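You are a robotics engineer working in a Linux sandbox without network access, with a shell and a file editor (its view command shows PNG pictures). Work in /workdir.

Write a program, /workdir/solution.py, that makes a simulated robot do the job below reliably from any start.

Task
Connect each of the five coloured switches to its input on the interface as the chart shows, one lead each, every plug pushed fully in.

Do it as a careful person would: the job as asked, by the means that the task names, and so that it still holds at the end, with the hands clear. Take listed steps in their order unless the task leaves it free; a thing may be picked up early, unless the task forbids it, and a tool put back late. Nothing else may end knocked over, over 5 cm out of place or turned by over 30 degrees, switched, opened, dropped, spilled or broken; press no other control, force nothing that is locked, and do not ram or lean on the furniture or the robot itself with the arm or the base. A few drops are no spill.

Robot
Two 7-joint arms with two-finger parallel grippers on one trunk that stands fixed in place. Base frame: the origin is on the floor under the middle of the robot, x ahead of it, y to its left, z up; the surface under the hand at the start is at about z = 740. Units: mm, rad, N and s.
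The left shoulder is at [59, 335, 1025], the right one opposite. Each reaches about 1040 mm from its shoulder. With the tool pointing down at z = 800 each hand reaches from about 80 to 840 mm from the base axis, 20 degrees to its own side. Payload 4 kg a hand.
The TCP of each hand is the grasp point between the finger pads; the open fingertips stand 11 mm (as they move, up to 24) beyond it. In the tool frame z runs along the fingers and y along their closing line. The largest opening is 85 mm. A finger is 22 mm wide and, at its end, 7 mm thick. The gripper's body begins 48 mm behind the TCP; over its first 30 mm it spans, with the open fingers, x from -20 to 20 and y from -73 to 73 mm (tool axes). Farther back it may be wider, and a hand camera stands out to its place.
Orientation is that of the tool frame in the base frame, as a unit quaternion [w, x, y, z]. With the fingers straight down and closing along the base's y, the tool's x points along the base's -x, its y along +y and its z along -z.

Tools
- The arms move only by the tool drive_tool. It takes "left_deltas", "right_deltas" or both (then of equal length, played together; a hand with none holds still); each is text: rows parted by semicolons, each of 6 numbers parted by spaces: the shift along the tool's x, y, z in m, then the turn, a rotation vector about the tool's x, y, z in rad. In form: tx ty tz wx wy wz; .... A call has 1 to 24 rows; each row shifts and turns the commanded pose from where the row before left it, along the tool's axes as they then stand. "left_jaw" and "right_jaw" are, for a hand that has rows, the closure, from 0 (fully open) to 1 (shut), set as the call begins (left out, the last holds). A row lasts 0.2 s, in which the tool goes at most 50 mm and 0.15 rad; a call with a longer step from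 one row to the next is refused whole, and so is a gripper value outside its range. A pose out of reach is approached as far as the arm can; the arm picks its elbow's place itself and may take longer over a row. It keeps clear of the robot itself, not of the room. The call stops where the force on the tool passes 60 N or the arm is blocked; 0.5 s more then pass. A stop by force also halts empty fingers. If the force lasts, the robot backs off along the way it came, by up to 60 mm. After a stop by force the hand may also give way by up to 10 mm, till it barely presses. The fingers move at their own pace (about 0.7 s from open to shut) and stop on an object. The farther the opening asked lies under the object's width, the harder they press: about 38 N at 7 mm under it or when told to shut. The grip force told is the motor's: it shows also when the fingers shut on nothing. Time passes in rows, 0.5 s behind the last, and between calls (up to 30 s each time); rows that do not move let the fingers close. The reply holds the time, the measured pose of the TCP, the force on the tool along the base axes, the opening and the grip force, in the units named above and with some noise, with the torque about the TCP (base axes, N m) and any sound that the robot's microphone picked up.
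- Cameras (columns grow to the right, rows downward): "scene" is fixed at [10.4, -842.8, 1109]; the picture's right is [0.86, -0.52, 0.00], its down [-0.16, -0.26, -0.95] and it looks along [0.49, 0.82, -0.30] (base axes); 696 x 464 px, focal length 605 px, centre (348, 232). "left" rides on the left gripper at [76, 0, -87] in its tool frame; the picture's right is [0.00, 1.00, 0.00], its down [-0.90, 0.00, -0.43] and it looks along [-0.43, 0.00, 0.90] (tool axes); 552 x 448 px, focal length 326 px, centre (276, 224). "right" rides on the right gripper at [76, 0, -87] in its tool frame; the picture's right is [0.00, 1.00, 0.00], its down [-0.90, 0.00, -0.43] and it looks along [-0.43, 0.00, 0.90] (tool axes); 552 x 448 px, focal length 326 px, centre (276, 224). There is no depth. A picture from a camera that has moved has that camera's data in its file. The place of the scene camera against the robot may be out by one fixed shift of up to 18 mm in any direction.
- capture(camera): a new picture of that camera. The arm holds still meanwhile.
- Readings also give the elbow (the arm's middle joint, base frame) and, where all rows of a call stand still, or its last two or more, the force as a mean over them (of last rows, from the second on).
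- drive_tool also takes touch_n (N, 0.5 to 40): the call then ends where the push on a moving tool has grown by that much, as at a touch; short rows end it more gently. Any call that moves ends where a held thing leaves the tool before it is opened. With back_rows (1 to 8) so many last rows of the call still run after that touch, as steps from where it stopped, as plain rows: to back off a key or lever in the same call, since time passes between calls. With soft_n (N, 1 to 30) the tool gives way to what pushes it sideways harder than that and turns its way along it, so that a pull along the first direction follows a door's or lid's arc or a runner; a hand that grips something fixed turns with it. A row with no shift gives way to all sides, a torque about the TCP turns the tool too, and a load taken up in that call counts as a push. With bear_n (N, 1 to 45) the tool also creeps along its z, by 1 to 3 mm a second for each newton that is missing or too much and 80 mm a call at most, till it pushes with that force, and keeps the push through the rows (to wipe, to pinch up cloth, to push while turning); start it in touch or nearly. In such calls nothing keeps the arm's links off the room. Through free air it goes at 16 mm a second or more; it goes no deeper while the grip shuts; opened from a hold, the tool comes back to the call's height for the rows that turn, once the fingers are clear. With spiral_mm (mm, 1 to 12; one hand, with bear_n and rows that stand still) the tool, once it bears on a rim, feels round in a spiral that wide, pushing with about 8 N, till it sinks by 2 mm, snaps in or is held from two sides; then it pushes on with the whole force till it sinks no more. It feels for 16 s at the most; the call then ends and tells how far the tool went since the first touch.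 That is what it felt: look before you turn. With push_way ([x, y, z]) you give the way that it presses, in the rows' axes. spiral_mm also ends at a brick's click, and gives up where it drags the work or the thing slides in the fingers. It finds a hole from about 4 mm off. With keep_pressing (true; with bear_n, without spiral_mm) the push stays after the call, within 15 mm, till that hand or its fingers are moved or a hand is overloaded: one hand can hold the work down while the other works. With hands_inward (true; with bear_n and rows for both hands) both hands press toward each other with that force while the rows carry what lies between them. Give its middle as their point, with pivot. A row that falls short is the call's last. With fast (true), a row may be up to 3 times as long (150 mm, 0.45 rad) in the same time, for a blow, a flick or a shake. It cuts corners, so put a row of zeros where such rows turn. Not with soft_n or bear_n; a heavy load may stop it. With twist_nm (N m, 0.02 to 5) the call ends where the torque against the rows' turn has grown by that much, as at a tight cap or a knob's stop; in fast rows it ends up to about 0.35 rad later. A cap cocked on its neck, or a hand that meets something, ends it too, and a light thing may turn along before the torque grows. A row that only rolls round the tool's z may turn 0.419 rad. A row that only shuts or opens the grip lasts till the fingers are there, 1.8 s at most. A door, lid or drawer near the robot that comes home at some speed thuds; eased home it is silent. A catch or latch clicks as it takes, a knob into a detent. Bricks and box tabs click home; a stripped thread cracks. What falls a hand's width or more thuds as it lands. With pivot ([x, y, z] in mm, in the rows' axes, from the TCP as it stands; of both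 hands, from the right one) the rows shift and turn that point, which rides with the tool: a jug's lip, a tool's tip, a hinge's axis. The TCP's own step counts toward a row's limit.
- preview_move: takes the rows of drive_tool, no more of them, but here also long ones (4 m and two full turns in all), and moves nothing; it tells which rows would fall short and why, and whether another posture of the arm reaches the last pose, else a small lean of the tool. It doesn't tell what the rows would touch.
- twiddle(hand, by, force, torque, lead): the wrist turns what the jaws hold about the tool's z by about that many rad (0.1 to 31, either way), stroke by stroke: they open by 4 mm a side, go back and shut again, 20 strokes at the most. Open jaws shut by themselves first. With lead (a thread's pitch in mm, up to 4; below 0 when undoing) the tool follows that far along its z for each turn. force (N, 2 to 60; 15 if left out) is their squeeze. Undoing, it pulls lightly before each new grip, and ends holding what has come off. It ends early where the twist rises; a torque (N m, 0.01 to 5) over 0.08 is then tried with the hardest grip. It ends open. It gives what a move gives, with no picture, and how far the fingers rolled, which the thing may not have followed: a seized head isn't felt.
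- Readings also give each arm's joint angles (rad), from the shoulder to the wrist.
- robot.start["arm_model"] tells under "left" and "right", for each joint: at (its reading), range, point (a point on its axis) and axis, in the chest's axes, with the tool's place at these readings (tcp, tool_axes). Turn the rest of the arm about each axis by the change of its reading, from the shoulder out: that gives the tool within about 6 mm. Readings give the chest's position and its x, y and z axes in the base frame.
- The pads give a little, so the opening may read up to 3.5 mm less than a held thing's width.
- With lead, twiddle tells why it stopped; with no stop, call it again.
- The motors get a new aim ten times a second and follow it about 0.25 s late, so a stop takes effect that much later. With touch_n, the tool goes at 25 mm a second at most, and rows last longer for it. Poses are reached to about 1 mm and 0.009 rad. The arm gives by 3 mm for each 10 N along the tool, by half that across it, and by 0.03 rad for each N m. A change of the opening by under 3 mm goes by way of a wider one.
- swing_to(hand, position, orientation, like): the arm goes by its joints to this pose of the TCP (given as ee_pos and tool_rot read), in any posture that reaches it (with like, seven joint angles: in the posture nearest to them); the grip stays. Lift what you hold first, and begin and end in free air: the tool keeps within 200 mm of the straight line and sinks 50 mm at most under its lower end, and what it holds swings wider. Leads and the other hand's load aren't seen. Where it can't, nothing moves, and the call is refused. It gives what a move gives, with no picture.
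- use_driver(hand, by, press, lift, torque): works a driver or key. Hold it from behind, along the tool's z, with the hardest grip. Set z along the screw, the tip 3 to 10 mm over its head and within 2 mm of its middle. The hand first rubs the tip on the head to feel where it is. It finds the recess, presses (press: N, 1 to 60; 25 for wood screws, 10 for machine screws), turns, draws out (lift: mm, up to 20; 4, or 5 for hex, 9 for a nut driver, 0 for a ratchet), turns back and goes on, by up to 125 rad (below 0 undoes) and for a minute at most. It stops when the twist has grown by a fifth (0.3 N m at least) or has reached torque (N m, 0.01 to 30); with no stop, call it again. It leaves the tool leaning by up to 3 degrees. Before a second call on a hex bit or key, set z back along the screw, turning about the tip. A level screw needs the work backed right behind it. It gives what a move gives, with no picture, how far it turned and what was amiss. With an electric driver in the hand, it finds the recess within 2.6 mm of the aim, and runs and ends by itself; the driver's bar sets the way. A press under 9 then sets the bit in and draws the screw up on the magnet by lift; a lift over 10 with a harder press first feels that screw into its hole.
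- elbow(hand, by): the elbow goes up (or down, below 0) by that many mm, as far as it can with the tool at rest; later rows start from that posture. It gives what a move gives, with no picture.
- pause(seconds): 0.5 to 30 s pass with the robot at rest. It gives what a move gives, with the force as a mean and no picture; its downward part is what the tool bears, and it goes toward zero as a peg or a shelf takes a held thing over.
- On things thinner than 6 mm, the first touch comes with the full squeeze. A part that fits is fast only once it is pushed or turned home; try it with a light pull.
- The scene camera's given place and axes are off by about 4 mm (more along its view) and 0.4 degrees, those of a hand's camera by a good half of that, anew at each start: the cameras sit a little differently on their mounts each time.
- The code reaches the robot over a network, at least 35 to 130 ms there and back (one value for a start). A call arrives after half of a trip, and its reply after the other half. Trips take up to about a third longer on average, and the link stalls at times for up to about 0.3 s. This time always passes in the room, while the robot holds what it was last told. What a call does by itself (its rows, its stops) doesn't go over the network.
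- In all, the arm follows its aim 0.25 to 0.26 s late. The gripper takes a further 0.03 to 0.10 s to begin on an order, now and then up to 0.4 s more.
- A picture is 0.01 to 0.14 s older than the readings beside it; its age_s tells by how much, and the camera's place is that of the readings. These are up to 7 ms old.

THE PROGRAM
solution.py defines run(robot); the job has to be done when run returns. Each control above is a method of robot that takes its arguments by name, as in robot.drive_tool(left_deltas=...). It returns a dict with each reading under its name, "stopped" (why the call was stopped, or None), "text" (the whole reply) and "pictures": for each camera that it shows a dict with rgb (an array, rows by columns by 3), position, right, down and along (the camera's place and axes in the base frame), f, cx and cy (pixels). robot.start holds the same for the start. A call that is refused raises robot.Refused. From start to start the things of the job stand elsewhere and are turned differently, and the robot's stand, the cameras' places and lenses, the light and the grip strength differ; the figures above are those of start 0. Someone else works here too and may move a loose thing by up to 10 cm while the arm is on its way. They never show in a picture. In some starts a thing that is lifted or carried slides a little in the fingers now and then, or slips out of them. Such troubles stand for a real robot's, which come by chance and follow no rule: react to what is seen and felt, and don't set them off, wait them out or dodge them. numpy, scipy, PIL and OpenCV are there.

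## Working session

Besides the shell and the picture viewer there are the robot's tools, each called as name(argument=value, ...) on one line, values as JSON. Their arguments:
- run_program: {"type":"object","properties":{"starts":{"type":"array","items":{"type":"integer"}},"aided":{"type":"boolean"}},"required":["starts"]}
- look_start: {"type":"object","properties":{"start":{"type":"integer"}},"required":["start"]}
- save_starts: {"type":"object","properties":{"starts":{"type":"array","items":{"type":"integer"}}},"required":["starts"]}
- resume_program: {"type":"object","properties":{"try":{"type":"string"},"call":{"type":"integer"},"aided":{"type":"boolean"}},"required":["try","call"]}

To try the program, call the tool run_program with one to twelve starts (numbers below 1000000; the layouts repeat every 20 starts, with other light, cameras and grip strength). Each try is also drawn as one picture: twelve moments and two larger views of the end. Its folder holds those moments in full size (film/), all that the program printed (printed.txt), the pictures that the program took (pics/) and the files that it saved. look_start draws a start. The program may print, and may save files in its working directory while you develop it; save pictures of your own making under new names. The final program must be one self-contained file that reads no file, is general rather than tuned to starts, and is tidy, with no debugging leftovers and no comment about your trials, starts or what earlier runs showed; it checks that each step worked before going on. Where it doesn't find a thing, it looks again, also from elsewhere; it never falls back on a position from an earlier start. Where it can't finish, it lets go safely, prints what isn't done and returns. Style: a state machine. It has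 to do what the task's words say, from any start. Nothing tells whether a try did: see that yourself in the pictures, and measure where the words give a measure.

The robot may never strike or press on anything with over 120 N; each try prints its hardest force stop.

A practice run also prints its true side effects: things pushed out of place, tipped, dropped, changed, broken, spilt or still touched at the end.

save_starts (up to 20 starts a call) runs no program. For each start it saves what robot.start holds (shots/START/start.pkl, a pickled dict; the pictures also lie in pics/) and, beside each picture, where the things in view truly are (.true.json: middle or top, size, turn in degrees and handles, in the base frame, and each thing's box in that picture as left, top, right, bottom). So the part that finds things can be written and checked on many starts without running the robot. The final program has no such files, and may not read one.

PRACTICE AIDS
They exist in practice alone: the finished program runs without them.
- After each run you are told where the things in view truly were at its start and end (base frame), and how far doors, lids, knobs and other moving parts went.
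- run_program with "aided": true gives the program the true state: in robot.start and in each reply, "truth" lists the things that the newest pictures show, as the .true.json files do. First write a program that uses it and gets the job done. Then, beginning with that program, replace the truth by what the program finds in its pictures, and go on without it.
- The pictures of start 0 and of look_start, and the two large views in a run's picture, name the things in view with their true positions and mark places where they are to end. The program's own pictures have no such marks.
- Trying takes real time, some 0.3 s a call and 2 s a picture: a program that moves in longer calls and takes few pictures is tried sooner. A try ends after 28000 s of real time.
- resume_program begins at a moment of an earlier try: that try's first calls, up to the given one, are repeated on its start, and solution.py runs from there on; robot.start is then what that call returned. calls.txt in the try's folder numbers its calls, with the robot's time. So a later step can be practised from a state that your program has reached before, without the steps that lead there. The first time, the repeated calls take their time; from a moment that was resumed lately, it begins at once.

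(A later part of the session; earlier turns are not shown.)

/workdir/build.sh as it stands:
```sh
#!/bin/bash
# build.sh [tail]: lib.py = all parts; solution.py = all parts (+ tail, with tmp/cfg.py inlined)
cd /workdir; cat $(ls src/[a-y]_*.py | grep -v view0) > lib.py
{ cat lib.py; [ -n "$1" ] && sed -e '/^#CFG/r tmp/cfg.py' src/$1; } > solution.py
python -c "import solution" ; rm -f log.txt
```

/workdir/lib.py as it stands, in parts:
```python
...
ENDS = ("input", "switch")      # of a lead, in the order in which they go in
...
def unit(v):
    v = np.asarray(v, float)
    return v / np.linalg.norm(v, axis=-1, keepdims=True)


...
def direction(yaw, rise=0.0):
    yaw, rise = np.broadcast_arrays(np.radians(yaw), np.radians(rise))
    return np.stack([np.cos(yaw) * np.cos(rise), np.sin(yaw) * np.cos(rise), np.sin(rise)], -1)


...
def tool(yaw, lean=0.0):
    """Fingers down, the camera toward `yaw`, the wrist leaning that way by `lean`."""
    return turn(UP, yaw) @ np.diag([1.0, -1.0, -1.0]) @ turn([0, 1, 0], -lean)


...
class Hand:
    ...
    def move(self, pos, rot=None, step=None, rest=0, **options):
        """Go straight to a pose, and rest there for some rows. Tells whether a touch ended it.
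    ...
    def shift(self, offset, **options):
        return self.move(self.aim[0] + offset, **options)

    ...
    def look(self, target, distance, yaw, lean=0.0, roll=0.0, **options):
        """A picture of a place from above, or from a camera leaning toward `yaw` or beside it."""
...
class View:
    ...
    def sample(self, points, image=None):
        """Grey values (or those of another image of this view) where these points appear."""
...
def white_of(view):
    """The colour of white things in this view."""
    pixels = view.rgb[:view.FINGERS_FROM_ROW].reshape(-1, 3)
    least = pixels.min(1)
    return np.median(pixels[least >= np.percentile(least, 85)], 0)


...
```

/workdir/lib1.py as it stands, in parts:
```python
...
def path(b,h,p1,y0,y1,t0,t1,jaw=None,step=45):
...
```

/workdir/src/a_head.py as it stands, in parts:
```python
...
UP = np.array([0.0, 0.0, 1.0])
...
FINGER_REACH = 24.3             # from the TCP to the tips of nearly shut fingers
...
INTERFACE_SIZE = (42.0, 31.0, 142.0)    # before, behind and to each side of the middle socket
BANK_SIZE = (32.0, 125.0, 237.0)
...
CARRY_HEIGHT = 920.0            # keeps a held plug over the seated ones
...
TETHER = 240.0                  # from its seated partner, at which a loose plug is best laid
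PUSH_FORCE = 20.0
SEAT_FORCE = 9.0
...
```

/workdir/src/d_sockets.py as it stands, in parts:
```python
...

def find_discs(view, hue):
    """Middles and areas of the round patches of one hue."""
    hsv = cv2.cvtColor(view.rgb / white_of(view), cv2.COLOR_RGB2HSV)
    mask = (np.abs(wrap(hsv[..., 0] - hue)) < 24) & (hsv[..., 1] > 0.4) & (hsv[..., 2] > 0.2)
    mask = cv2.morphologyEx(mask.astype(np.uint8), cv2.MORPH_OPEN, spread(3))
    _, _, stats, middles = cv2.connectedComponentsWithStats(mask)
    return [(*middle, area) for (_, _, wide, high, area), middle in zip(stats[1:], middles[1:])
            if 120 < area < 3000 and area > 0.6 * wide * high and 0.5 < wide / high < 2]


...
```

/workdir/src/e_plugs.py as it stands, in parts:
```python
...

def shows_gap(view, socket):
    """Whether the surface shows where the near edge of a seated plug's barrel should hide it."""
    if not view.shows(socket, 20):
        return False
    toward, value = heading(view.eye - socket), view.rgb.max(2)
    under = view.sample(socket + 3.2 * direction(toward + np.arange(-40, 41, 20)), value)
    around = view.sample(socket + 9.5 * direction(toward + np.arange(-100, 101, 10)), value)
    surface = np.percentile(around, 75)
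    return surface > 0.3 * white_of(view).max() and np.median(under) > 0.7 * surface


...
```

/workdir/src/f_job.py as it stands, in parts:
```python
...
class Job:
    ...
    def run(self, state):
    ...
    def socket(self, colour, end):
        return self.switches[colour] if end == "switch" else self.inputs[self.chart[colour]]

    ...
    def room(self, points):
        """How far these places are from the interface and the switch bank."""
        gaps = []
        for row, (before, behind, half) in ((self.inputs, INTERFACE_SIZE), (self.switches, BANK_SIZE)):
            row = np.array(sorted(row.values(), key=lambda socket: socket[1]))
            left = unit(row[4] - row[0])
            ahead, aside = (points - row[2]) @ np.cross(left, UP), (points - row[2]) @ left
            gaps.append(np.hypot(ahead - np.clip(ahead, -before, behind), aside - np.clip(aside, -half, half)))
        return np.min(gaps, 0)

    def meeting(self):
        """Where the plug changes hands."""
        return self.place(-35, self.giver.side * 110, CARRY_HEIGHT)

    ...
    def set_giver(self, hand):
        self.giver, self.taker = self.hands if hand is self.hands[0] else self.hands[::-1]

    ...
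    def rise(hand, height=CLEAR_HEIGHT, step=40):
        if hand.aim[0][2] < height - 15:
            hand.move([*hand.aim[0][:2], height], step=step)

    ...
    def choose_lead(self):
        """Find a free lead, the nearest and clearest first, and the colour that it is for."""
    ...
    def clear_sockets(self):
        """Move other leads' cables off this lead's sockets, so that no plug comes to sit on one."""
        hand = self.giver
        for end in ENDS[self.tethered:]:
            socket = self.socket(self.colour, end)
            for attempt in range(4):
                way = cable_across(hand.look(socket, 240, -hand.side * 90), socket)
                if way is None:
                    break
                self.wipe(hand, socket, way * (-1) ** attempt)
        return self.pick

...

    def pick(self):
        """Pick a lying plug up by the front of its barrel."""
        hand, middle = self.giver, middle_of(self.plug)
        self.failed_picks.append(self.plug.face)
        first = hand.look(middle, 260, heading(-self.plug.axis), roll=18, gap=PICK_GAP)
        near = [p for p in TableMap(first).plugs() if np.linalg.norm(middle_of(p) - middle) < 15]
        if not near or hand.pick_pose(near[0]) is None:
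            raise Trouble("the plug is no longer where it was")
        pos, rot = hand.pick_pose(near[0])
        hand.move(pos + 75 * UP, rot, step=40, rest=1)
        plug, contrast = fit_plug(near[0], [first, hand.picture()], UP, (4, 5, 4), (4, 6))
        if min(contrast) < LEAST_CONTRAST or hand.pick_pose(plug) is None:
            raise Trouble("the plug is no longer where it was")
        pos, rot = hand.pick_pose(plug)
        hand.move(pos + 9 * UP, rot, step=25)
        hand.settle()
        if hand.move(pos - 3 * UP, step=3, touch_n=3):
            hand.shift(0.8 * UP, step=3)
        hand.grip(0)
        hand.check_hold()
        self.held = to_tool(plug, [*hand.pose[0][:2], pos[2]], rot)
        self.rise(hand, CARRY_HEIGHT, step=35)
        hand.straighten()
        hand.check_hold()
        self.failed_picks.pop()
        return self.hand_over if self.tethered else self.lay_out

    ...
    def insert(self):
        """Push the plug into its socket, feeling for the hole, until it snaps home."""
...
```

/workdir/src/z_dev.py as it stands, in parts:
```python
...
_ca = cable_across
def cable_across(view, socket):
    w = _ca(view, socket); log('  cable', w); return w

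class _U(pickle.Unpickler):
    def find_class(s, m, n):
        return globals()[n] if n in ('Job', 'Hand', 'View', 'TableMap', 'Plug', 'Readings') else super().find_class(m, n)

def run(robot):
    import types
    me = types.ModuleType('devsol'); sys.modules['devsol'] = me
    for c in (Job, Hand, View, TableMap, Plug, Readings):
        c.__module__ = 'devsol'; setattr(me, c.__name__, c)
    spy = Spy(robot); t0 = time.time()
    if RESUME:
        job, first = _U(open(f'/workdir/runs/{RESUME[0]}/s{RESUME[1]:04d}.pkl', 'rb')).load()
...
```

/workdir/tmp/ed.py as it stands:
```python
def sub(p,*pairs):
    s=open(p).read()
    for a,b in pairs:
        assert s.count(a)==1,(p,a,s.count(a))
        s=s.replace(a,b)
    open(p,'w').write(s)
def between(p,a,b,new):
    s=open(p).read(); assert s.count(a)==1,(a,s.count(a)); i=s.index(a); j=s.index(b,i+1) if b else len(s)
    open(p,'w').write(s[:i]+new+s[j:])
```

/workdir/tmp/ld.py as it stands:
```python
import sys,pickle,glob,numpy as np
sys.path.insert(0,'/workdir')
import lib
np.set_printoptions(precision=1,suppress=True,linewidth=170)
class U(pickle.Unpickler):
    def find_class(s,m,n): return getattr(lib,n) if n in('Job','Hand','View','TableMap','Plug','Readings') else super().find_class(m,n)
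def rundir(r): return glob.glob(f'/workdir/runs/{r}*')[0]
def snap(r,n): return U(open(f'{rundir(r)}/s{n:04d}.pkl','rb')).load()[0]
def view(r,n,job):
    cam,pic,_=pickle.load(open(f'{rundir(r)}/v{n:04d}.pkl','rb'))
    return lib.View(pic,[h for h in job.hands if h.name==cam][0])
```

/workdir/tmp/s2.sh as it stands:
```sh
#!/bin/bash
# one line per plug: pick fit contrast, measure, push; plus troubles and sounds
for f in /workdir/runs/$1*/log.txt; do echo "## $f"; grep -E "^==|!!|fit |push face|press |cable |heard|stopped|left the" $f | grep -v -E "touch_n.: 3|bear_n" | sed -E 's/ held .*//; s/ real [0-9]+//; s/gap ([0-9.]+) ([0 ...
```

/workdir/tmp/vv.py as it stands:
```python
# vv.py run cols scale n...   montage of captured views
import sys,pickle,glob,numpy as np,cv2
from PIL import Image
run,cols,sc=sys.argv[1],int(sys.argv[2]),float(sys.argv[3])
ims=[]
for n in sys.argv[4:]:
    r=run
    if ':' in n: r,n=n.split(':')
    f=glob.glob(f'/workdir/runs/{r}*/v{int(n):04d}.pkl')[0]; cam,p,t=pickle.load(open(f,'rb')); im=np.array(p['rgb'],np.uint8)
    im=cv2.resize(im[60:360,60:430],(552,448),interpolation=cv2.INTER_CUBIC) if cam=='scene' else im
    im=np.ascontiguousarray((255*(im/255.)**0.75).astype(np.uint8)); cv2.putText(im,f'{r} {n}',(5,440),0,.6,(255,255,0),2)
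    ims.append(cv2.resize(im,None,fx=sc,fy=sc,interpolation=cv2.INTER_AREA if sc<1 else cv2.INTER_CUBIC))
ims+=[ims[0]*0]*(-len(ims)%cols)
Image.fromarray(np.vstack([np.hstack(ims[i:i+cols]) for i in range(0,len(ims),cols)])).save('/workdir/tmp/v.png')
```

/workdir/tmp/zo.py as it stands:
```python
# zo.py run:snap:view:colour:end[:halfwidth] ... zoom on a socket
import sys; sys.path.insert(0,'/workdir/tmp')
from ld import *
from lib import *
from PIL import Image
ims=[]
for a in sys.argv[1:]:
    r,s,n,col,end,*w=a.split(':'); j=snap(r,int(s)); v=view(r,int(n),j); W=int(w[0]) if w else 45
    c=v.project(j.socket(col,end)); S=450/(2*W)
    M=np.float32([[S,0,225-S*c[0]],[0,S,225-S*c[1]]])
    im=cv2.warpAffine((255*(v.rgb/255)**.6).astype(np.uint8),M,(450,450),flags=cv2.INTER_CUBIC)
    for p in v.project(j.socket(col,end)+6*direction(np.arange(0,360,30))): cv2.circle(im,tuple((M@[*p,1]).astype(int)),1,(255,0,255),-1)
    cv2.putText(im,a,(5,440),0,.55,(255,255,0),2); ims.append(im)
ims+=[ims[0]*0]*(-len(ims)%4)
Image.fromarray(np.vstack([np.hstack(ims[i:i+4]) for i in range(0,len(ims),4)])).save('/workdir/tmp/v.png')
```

View /workdir/tmp/v.png

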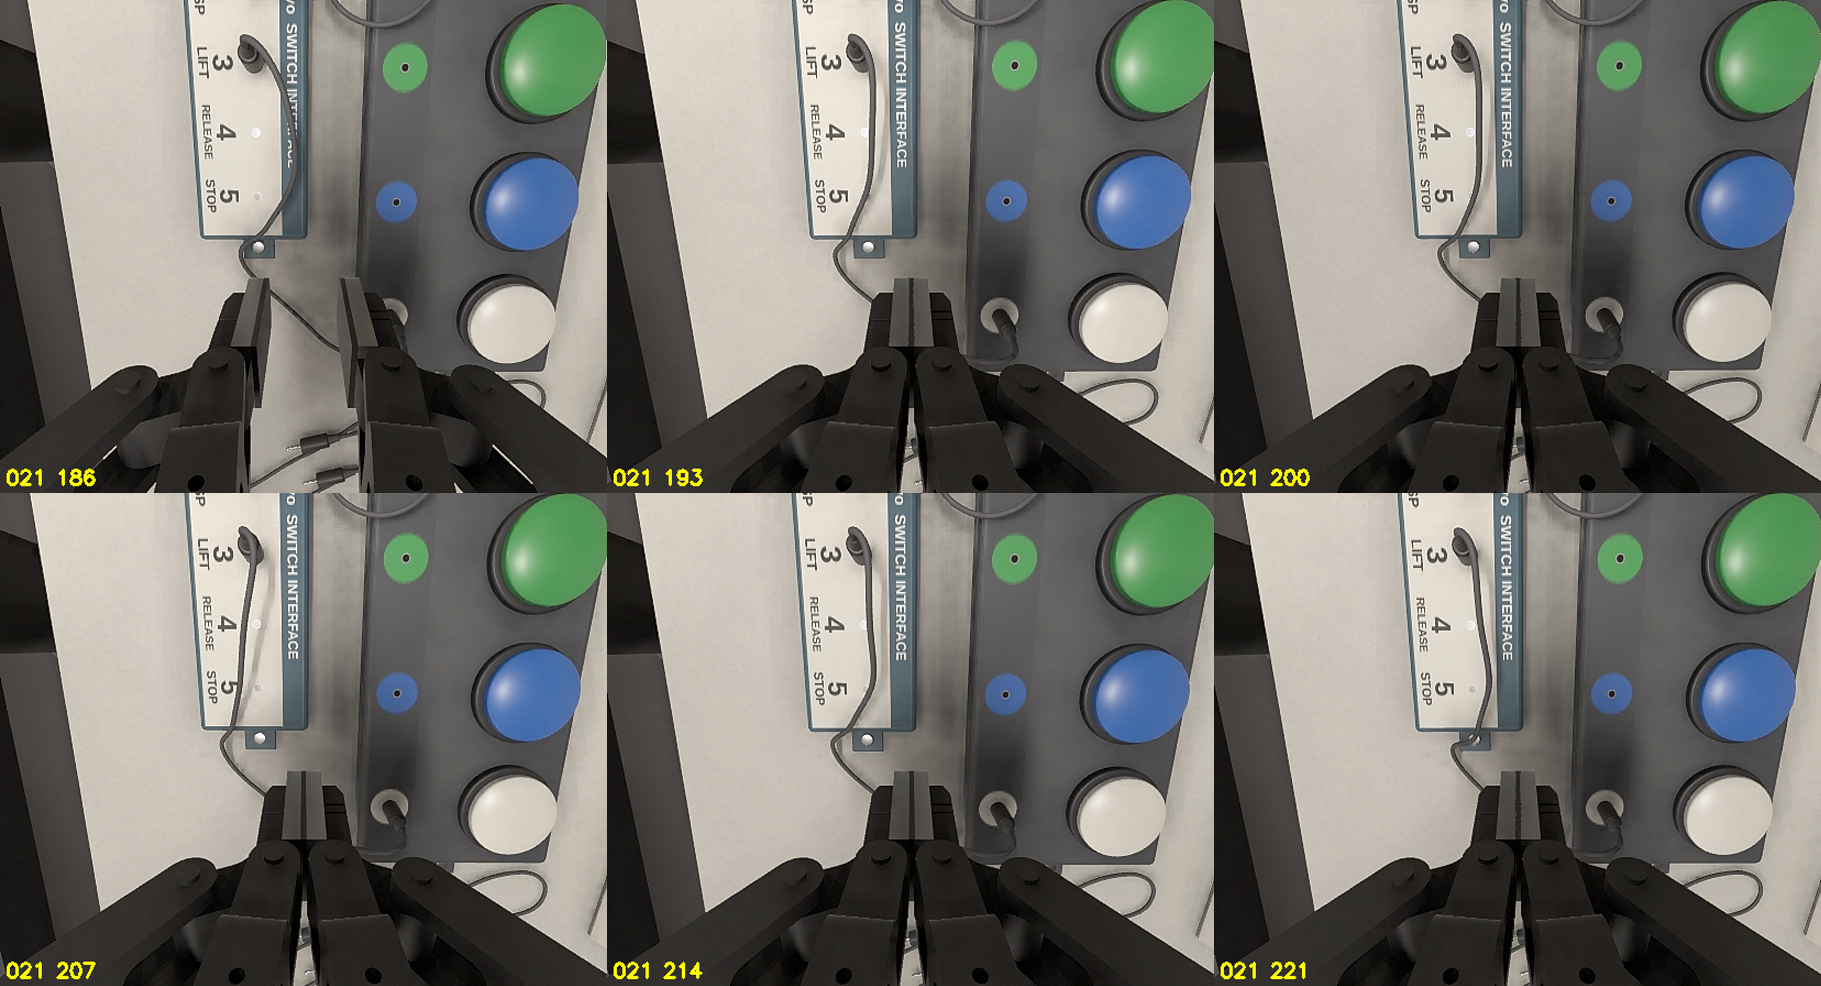

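```bash
cd /workdir && python - <<'E'
import sys; sys.path.insert(0,'/workdir/tmp')
from ed import *
between('src/e_plugs.py',"def cable_across(","def shows_gap",'''def cable_across(view, socket):
    """A cable that passes over a socket or close by, as its normal and its offset that way."""
    offsets = np.arange(4.5, 9.1, 0.5)[:, None, None] * direction(np.arange(0, 360, 6))
    rgb = view.sample(socket + offsets, view.rgb) / white_of(view)
    value, chroma = rgb.max(-1), np.ptp(rgb, axis=-1)
    shade = chroma if np.median(chroma / value) > 0.25 else value
    cable = offsets[shade < 0.62 * np.percentile(shade, 75)][:, :2]
    if len(cable) < 15:
        return None
    normal = np.linalg.eigh(np.cov(cable.T))[1][:, 0]
    return np.array([*normal, 0]), cable.mean(0) @ normal


''')
J='src/f_job.py'
between(J,"            for attempt in range(4):\n                way","    def pick(self)",'''            for length in (50, 66, 82):
                cable = cable_across(hand.look(socket, 240, -hand.side * 90), socket)
                if cable is None:
                    break
                self.wipe(hand, socket, self.best_stroke(socket, *cable, length))
        return self.pick

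    def best_stroke(self, socket, normal, offset, length):
        """The stroke over a socket, clear of plugs and switches, that leaves a cable farthest off."""
        strokes = np.arange(-14, length + 1, 4)[:, None] * direction(np.arange(0, 360, 15))[:, None]
        places = socket + strokes
        blocked = places[..., 0] > min(ring[0] for ring in self.switches.values()) + 30
        if socket[2] < self.inputs[3][2]:
            blocked |= distance_from(self.inputs, INTERFACE_SIZE, places) < 13
        for end in self.seated:
            blocked |= np.linalg.norm((places - self.socket(*end))[..., :2], axis=-1) < 22
        left_at = np.abs(offset + LASTING_SHIFT * strokes @ normal)
        left_at[(blocked.cumsum(1) > 0) | (np.arange(strokes.shape[1]) < 6)] = -1
        way, steps = np.unravel_index(left_at.argmax(), left_at.shape)
        return places[way, [0, steps]]

    def wipe(self, hand, socket, stroke):
        """Push a cable aside with shut fingers, just over the surface."""
        start, end = stroke + FINGER_REACH * UP
        hand.move(start + 100 * UP, tool(-hand.side * 90), gap=0)
        hand.move(start + 32 * UP, step=25)
        hand.move(start - 3 * UP, step=4, touch_n=3)
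        if hand.aim[0][2] < start[2] + 5:
            hand.shift(1.2 * UP, step=3)
            hand.shift(end - start, step=5, touch_n=6)
        self.rise(hand, CARRY_HEIGHT)

''')
sub(J,("def wipe(self, hand, socket, stroke)","def wipe(self, hand, stroke)"),("self.wipe(hand, socket, self.best","self.wipe(hand, self.best"))
between(J,"        gaps = []\n","    def meeting",'''        return np.minimum(distance_from(self.inputs, INTERFACE_SIZE, points),
                          distance_from(self.switches, BANK_SIZE, points))

''')
sub('src/d_sockets.py',("def find_discs(",'''def distance_from(sockets, size, points):
    """How far these places are from the box that has this row of sockets."""
    before, behind, half = size
    row = np.array(sorted(sockets.values(), key=lambda socket: socket[1]))
    left = unit(row[4] - row[0])
    ahead, aside = (points - row[2]) @ np.cross(left, UP), (points - row[2]) @ left
    return np.hypot(ahead - np.clip(ahead, -before, behind), aside - np.clip(aside, -half, half))


def find_discs('''))
sub('src/a_head.py',("PUSH_FORCE =","LASTING_SHIFT = 0.25            # the part of a push that a springy cable keeps\nPUSH_FORCE ="))
E
cat > tmp/cfg.py <<'E'
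RESUME=('020_start22',183)
def hook(job,name,spy):
    if name=='clear_sockets': job.colour='red'
    return name=='find_other_end'
def exp(job,spy):
    h=job.hands[1]; job.set_giver(h)
    s5=job.inputs[5]
    job.wipe(h,s5+np.array([[31,-8,0],[-33,-8,0]])); cable_across(h.look(s5,240,90),s5)
    job.choose_lead(); job.colour='red'
    job.run(job.pick)
E
./build.sh z_dev.py
```

```text
(no output)
```

resume_program(try="020_start22", call=183)

```text
start 22: the program ran to its end; ended at 443 s after 60 calls; force stops 0; side effects: none; picture: runs/022_start22/film.png
truly, at the start (base frame, mm): jack lead middle [422.0, 413.0, 742.0]; jack plug middle [316.0, 467.0, 746.0], turned 62.0 degrees; jack plug middle [304.0, 429.0, 746.0], turned 37.0 degrees; jack lead middle [447.0, 325.0, 742.0]; jack plug middle [343.0, 376.0, 746.0], turned 58.0 degrees; jack plug middle [327.0, 339.0, 746.0], turned 44.0 degrees; jack lead middle [627.0, 301.0, 742.0]; jack plug middle [509.0, 282.0, 746.0], turned 93.0 degrees; jack plug middle [522.0, 244.0, 746.0], turned 74.0 degrees; jack lead middle [572.0, -303.0, 743.0]; jack plug middle [453.0, -321.0, 746.0], turned 107.0 degrees; jack plug middle [467.0, -358.0, 746.0], turned -110.0 degrees; jack lead middle [484.0, -337.0, 742.0]; jack plug middle [374.0, -383.0, 746.0], turned 103.0 degrees; jack plug middle [395.0, -417.0, 746.0], turned -1.0 degrees; red access switch middle [592.0, 150.0, 780.0], slid to -0.0 (shut 0.0, open 3.0)
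truly, at the end (base frame, mm): jack lead middle [422.0, 413.0, 742.0]; jack plug middle [316.0, 467.0, 746.0], turned 62.0 degrees; jack plug middle [304.0, 429.0, 746.0], turned 37.0 degrees; jack lead middle [427.0, -142.0, 782.0]; jack plug middle [508.0, -190.0, 775.0], turned -11.0 degrees; jack plug middle [414.0, -20.0, 785.0], turned 178.0 degrees; jack lead middle [456.0, 50.0, 789.0]; jack plug middle [414.0, 20.0, 785.0], turned 171.0 degrees; jack plug middle [395.0, 188.0, 749.0], turned 174.0 degrees; jack lead middle [562.0, -324.0, 742.0]; jack plug middle [451.0, -319.0, 746.0], turned 112.0 degrees; jack plug middle [453.0, -401.0, 746.0], turned -9.0 degrees; jack lead middle [404.0, -111.0, 790.0]; jack plug middle [414.0, -100.0, 785.0], turned -172.0 degrees; jack plug middle [365.0, -257.0, 746.0], turned -4.0 degrees; red access switch middle [592.0, 150.0, 780.0], slid to -0.0 (shut 0.0, open 3.0)
truly, parts that move: red access switch slides from 0 (shut) to 3 (open) mm: -0 at the start, -0 to -0 on the way, -0 at the end; white access switch slides from 0 (shut) to 3 (open) mm: -0 at the start, -0 to -0 on the way, -0 at the end; blue access switch slides from 0 (shut) to 3 (open) mm: -0 at the start, -0 to -0 on the way, -0 at the end
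insert: the plug did not go home
not done: the red lead's switch plug is not in; the yellow lead's input plug is not in; the yellow lead's switch plug is not in; the green lead's input plug is not in; the green lead's switch plug is not in
seated 5 calls 243 real 310
```

```bash
cd /workdir && bash tmp/s2.sh 022 900; grep -E "capture|==" runs/022*/log.txt | cut -c1-26 | tr '\n' ' '
```

```text
## /workdir/runs/022_start22/log.txt
 cable (array([-0.9, 0.4, 0. ]), np.float64(0.3054266441424814)) > choose_@192
pick@194 red input d[-0.1 0. -0.5] t0.8 c [0.58, 0.46] > lay_out@204 > hand_ov@210 > measure@217 d[-0.8 0.4 0.4] t0.2 c [0.71] > insert@221 push [1.3 0. 1. ] False !! Trouble('the plug did not go home')
recover@224 red input > measure@226 d[ 0.6 -0. -0. ] t0.7 c [0.7] > insert@230 push [-0.3 0.4 -1.7] True > seat@234 press red input left [ 0.3 -0.4 -0.9] g 7.2 F 9.0 > find_ot@243

  [192] capture right == choose_lead @192 real 3   [194] capture right == pick @194 real 42 red i   [196] capture right   [198] capture right == lay_out @204 real 70 re   [207] capture right == hand_over @210 real 108 == measure @217 real 129 r   [220] capture right == insert @221 real 147 re == recover @224 real 215 r == measure @226 real 225 r   [229] capture right == insert @230 real 244 re == seat @234 real 276 red  == find_other_end @243 rea 
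```

```bash
cd /workdir && sed -n '/== insert @221/,$p' runs/022*/log.txt | sed -E 's/ q \[[^]]*\]//' | cut -c1-330; python tmp/zo.py 022:192:192:red:input 022:221:220:red:input 022:230:229:red:input
```

```text
== insert @221 real 147 red input held (array([ 0.3,  0. , 37.4]), np.float64(0.5)) spot [ 383.6 -340.4  746. ]
  [222] t389 l [413.5 -99.6 921.1] F [-0.5  0.1  0.1] gap 11.8 43   
  [223] t391 l [ 413.7 -101.1  830.2] F [-0.4 -0.3  0.7] gap 11.8 42   
  push face-socket [1.3 0.  1. ] False [': [1.8, -1.0, -3.5]']
  [224] t409 l [ 415.3 -101.1  813.7] F [2.9 0.6 8.8] gap 11.7 43 {'bear_n': 20.0}  ['the left tool went since the first touch: [1.8, -1.0, -3.5]']
  !! Trouble('the plug did not go home')
== recover @224 real 215 red input held (array([ 0.3,  0. , 37.4]), np.float64(0.5)) spot [ 383.6 -340.4  746. ]
  [225] t410 r [ 448.2 -349.9 1019.6] F [-0.2  0.7  0.9] gap 35.4 0   
  [226] t412 l [ 413.5 -100.2  915.9] F [-0.1  0.4  0.7] gap 11.7 43   
== measure @226 real 225 red input held (array([ 0.3,  0. , 37.4]), np.float64(0.5)) spot [ 383.6 -340.4  746. ]
  [227] t414 l [ 377.6 -103.2  944.4] F [-1.  -0.2  0.1] gap 11.7 43   
  [228] t417 r [ 376.6 -207.1  914.9] F [ 1.3 -0.1  0.4] gap 35.4 0   
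  [229] capture right
  fit [ 377.8 -129.7  918. ] yaw -92 rise -45.0 moved [ 0.6 -0.  -0. ] turned 0.7 c [0.7]
  [230] t419 r [ 448.5 -360.6 1020.2] F [ 0.5  0.6 -0.5] gap 35.4 0   
== insert @230 real 244 red input held (array([ 0.6, -0. , 37.3]), np.float64(1.2)) spot [ 383.6 -340.4  746. ]
  [231] t421 l [ 413.7 -100.7  919.4] F [-0.2 -0.1  0.1] gap 11.7 42   
  [232] t422 l [ 412.6 -101.3  828.6] F [-0.4  0.9  0.7] gap 11.7 43   
  [233] t423 l [ 413.2 -100.3  831.3] F [-0.4  0.  -0.3] gap 11.7 43   
  push face-socket [-0.3  0.4 -1.7] True [' [-0.3, -0.1, -6.0]']
  [234] t428 l [ 413.3 -100.1  811. ] F [ 0.8 -0.4  0.7] gap 11.7 43 {'bear_n': 20.0} stopped in row 2 (left hand): it sank and bears again, or is held from two sides; the commanded pose is now th ['the left tool went since the first touch: [-0.3, -0.1, -6.0]', 'heard: snap']
== seat @234 real 276 red input held (array([ 0.6, -0. , 37.3]), np.float64(1.2)) spot [ 383.6 -340.4  746. ]
  [235] t429 l [ 413.2 -100.1  810.9] F [ 0.1 -0.1 -0.1] gap 24.2 0   
  [236] t430 l [ 381.6 -100.3  829.5] F [-0.4 -0.2  0.5] gap 24.2 0   
  [237] t432 l [414.3 -99.9 829.2] F [ 0.5 -0.2  0.3] gap 24.2 0   
  [238] t433 l [414.5 -99.7 829.1] F [0.  0.6 0.6] gap 7.1 0   
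  press red input left [ 0.3 -0.4 -0.9] g 7.2 F 9.0
  [239] t435 l [ 414.2 -100.7  822.5] F [-1.8  2.4  9. ] gap 7.2 1 {'bear_n': 9.0}  
  [240] t437 l [ 414.1 -100.6  822.6] F [ 0.6 -1.  -0.5] gap 24.5 0   
  [241] t439 l [380.8 -99.6 830.3] F [0.  0.  0.2] gap 24.5 0   
  [242] t440 l [381.6 -98.3 967.1] F [-0.4  0.7  0.2] gap 24.5 0   
  [243] t443 l [ 445.1  311.3 1015.7] F [ 0.2  0.2 -0.5] gap 24.5 0   
== find_other_end @243 real 310 red switch held (array([ 0.6, -0. , 37.3]), np.float64(1.2)) spot [ 383.6 -340.4  746. ]
```

View /workdir/tmp/v.png

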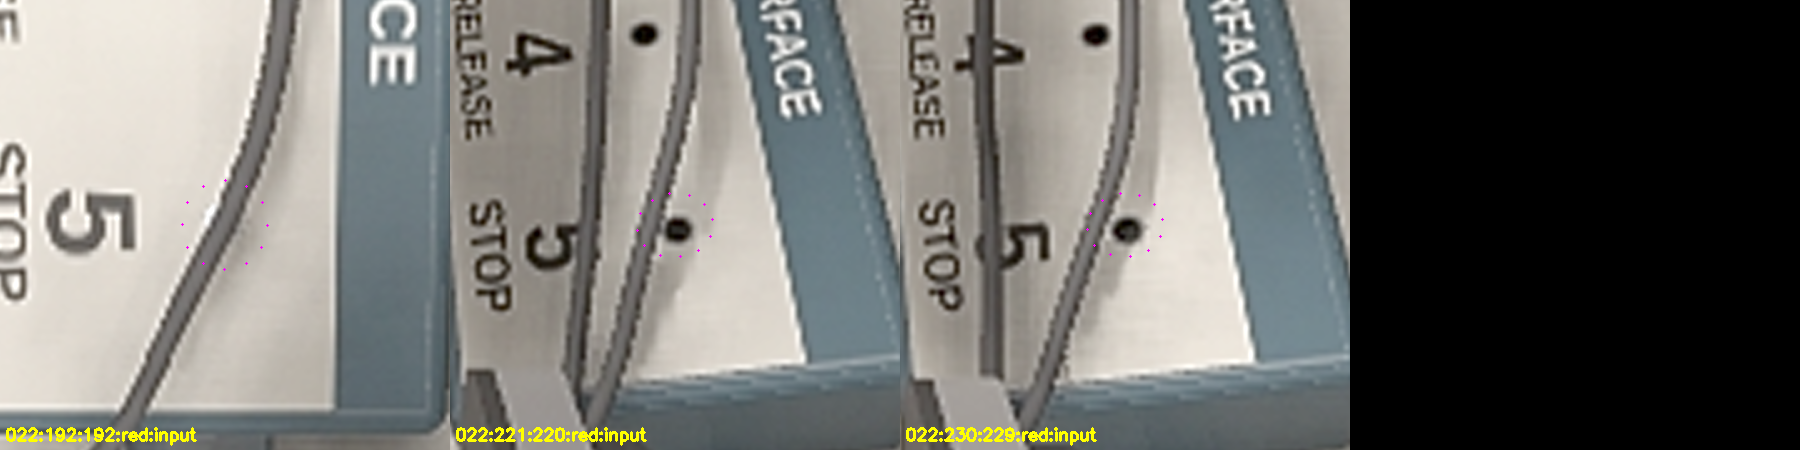

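```bash
cd /workdir && cat > tmp/cfg.py <<'E'
RESUME=('020_start22',183)
forced=set()
def hook(job,name,spy):
    if name=='clear_sockets': job.colour='red'
    if name=='seat' and job.end not in forced: forced.add(job.end); job.lowest[job.end]=-4
    if name=='unplug': job.lowest=dict.fromkeys(ENDS,-0.5)
    return name=='choose_lead' and len(job.seated)==6
def exp(job,spy):
    h=job.hands[1]; job.set_giver(h)
    s5=job.inputs[5]
    job.wipe(h,s5+np.array([[31,-8,0],[-33,-8,0]]))
    job.run(job.choose_lead)
E
./build.sh z_dev.py
```

```text
(no output)
```

resume_program(try="020_start22", call=183)

```text
start 22: the program ran to its end; ended at 690 s after 205 calls; force stops 0; side effects: none; picture: runs/023_start22/film.png
truly, at the start (base frame, mm): jack lead middle [422.0, 413.0, 742.0]; jack plug middle [316.0, 467.0, 746.0], turned 62.0 degrees; jack plug middle [304.0, 429.0, 746.0], turned 37.0 degrees; jack lead middle [447.0, 325.0, 742.0]; jack plug middle [343.0, 376.0, 746.0], turned 58.0 degrees; jack plug middle [327.0, 339.0, 746.0], turned 44.0 degrees; jack lead middle [627.0, 301.0, 742.0]; jack plug middle [509.0, 282.0, 746.0], turned 93.0 degrees; jack plug middle [522.0, 244.0, 746.0], turned 74.0 degrees; jack lead middle [572.0, -303.0, 743.0]; jack plug middle [453.0, -321.0, 746.0], turned 107.0 degrees; jack plug middle [467.0, -358.0, 746.0], turned -110.0 degrees; jack lead middle [484.0, -337.0, 742.0]; jack plug middle [374.0, -383.0, 746.0], turned 103.0 degrees; jack plug middle [395.0, -417.0, 746.0], turned -1.0 degrees; red access switch middle [592.0, 150.0, 780.0], slid to -0.0 (shut 0.0, open 3.0)
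truly, at the end (base frame, mm): jack lead middle [422.0, 413.0, 742.0]; jack plug middle [316.0, 467.0, 746.0], turned 62.0 degrees; jack plug middle [304.0, 429.0, 746.0], turned 37.0 degrees; jack lead middle [418.0, -136.0, 784.0]; jack plug middle [508.0, -190.0, 775.0], turned -11.0 degrees; jack plug middle [414.0, -20.0, 785.0], turned 177.0 degrees; jack lead middle [451.0, 33.0, 781.0]; jack plug middle [414.0, 20.0, 785.0], turned 171.0 degrees; jack plug middle [395.0, 181.0, 748.0], turned -157.0 degrees; jack lead middle [568.0, -326.0, 742.0]; jack plug middle [450.0, -319.0, 746.0], turned 102.0 degrees; jack plug middle [463.0, -402.0, 746.0], turned -8.0 degrees; jack lead middle [444.0, 21.0, 815.0]; jack plug middle [414.0, -100.0, 785.0], turned -82.0 degrees; jack plug middle [508.0, 150.0, 775.0], turned 100.0 degrees; white access switch middle [592.0, -190.0, 780.0], slid to -0.0 (shut 0.0, open 3.0)
truly, parts that move: red access switch slides from 0 (shut) to 3 (open) mm: -0 at the start, -0 to -0 on the way, -0 at the end; white access switch slides from 0 (shut) to 3 (open) mm: -0 at the start, -0 to -0 on the way, -0 at the end; blue access switch slides from 0 (shut) to 3 (open) mm: -0 at the start, -0 to -0 on the way, -0 at the end; yellow access switch slides from 0 (shut) to 3 (open) mm: -0 at the start, -0 to -0 on the way, -0 at the end
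the red lead's input plug stands too high; drawing it out again
the red lead's switch plug stands too high; drawing it out again
not done: the yellow lead's input plug is not in; the yellow lead's switch plug is not in; the green lead's input plug is not in; the green lead's switch plug is not in
seated 6 calls 388 real 886
```

```bash
cd /workdir && bash tmp/s2.sh 023 1200; grep -E "capture|==" runs/023*/log.txt | cut -c1-26 | tr '\n' ' ' | sed -E 's/ +/ /g; s/capture //g'
```

```text
## /workdir/runs/023_start22/log.txt
 > choose_@190 > clear_s@192 cable (array([-0.9, 0.4, 0. ]), np.float64(0.5764521055913363)) cable None cable None
pick@204 red input d[-0.3 0. -0.5] t2.3 c [0.59, 0.51] > lay_out@213 > hand_ov@219 > measure@226 d[-1.6 0.6 0.6] t2.6 c [0.73] > insert@230 push [-0.1 0.3 -1.8] True > seat@234 press red input left [ 0.5 -0.4 -0.6] g 7.5 F 8.7 > unplug@243 [249] t440 r [ 413.5 -100.4 850. ] F [-1.2 -0.3 0.8] g11.7 ['heard: pop'] > put_dow@249 > choose_@259 > clear_s@261 cable None cable None
pick@265 red input d[-0.1 0.5 -1. ] t0.8 c [0.57, 0.47] > lay_out@275 > hand_ov@281 > measure@287 d[-1.9 -0.2 -0.2] t6.4 c [0.72] > insert@291 push [-0.4 -0.1 -1.5] True > seat@294 press red input left [ 0.9 -0.7 -0.6] g 7.5 F 8.8 > find_ot@303
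pick@305 red switch d[-0.3 0.2 -1.1] t0.8 c [0.58, 0.45] > hand_ov@314 > measure@321 d[-0.1 0.6 0.6] t0.3 c [0.74] > insert@325 push [ 0.9 0.5 -1.1] True > seat@329 press red switch left [-0.3 0.1 -0.5] g 7.4 F 9.8 > unplug@338 [344] t616 l [507.7 149.4 839.8] F [ 0. -0.7 -0.4] g11.6 ['heard: pop'] > put_dow@344 > find_ot@350 > clear_s@352 cable None
pick@354 red switch d[ 0.1 -0.4 -1.3] t0.4 c [0.63, 0.49] > hand_ov@364 > measure@371 d[-1.1 -0.2 -0.2] t2.4 c [0.74] > insert@375 push [1.1 0.3 0.6] True > seat@379 press red switch left [ 0.6 0. -0.4] g 7.7 F 9.6 > choose_@388

== choose_lead @190 real 2 [192] right == clear_sockets @192 real [194] right [202] right [204] right == pick @204 real 68 red i [206] right [208] right == lay_out @213 real 92 re [216] right == hand_over @219 real 131 == measure @226 real 154 r [229] right == insert @230 real 177 re == seat @234 real 209 red == unplug @243 real 244 re == put_down @249 real 266 == choose_lead @259 real 3 [261] right == clear_sockets @261 real [263] right [265] right == pick @265 real 353 red [267] right [269] right == lay_out @275 real 377 r [278] right == hand_over @281 real 414 == measure @287 real 434 r [290] right == insert @291 real 459 re == seat @294 real 509 red == find_other_end @303 rea [305] right == pick @305 real 552 red [307] right [309] right == hand_over @314 real 569 == measure @321 real 593 r [324] right == insert @325 real 613 re == seat @329 real 645 red == unplug @338 real 668 re == put_down @344 real 685 == find_other_end @350 rea [352] right == clear_sockets @352 real [354] right == pick @354 real 732 red [356] right [358] right == hand_over @364 real 754 == measure @371 real 790 r [374] right == insert @375 real 817 re == seat @379 real 857 red == choose_lead @388 real 8 
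```

```bash
cd /workdir && sed -n '/== find_other_end @349/,/== unplug @407/p' runs/015_start37/log.txt | sed -E 's/ q \[[^]]*\]//; s/F \[[^]]*\]//' | grep -E "==|capture|\[(37[6-9]|38[0-3])\]" | cut -c1-170; python tmp/vv.py 015_start37 3 1.1 366 368 379 403 405 407
```

```text
== find_other_end @349 real 1444 red switch held (array([ 0.7, -0. , 35.5]), np.float64(0.3)) spot [ 393.2 -440.   746. ]
  [351] capture right
  [353] capture right
  [355] capture right
== unplug @355 real 1460 red switch held (array([ 0.7, -0. , 35.5]), np.float64(0.3)) spot [ 393.2 -440.   746. ]
== put_down @360 real 1472 red input held (array([ 0. ,  0. , 34.3]), np.float64(0.0)) spot [ 393.2 -440.   746. ]
== choose_lead @360 real 1472 red input held (array([ 0. ,  0. , 34.3]), np.float64(0.0)) spot [ 393.2 -440.   746. ]
  [362] capture right
  [364] capture right
  [366] capture left
== pick @366 real 1491 red input held (array([ 0. ,  0. , 34.3]), np.float64(0.0)) spot [ 393.2 -440.   746. ]
  [368] capture left
  [370] capture left
  [376] t658 l [429.9 103.6 920.2]  gap 11.7 34   
== lay_out @376 real 1518 red input held (array([ 1. , -0. , 18.7]), np.float64(-91.8)) spot [ 393.2 -440.   746. ]
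  [377] t661 l [ 429.2   99.9 1206.7]  gap 11.7 34   
  [378] t663 l [ 451.1  320.2 1201.6]  gap 11.7 33   
  [379] capture left
  [380] t667 l [ 311.6  165.4 1205.6]  gap 11.7 33   
  [381] t668 l [ 310.4  164.4 1159.6]  gap 11.7 34   
  [382] t670 l [350.  -18.5 951.4]  gap 11.7 34   
== hand_over @382 real 1560 red input held (array([ 1. , -0. , 18.7]), np.float64(-91.8)) spot [323.2 110.  746. ]
  [383] t673 l [379.5   3.8 933. ]  gap 11.7 34   
== measure @389 real 1590 red input held (array([ 1.1, -0. , 38.3]), np.float64(2.0)) spot [323.2 110.  746. ]
  [392] capture left
== insert @393 real 1614 red input held (array([ 1.1, -0. , 37.9]), np.float64(-0.1)) spot [323.2 110.  746. ]
== find_other_end @401 real 1666 red switch held (array([ 1.1, -0. , 37.9]), np.float64(-0.1)) spot [323.2 110.  746. ]
  [403] capture left
  [405] capture left
  [407] capture left
== unplug @407 real 1680 red switch held (array([ 1.1, -0. , 37.9]), np.float64(-0.1)) spot [323.2 110.  746. ]
```

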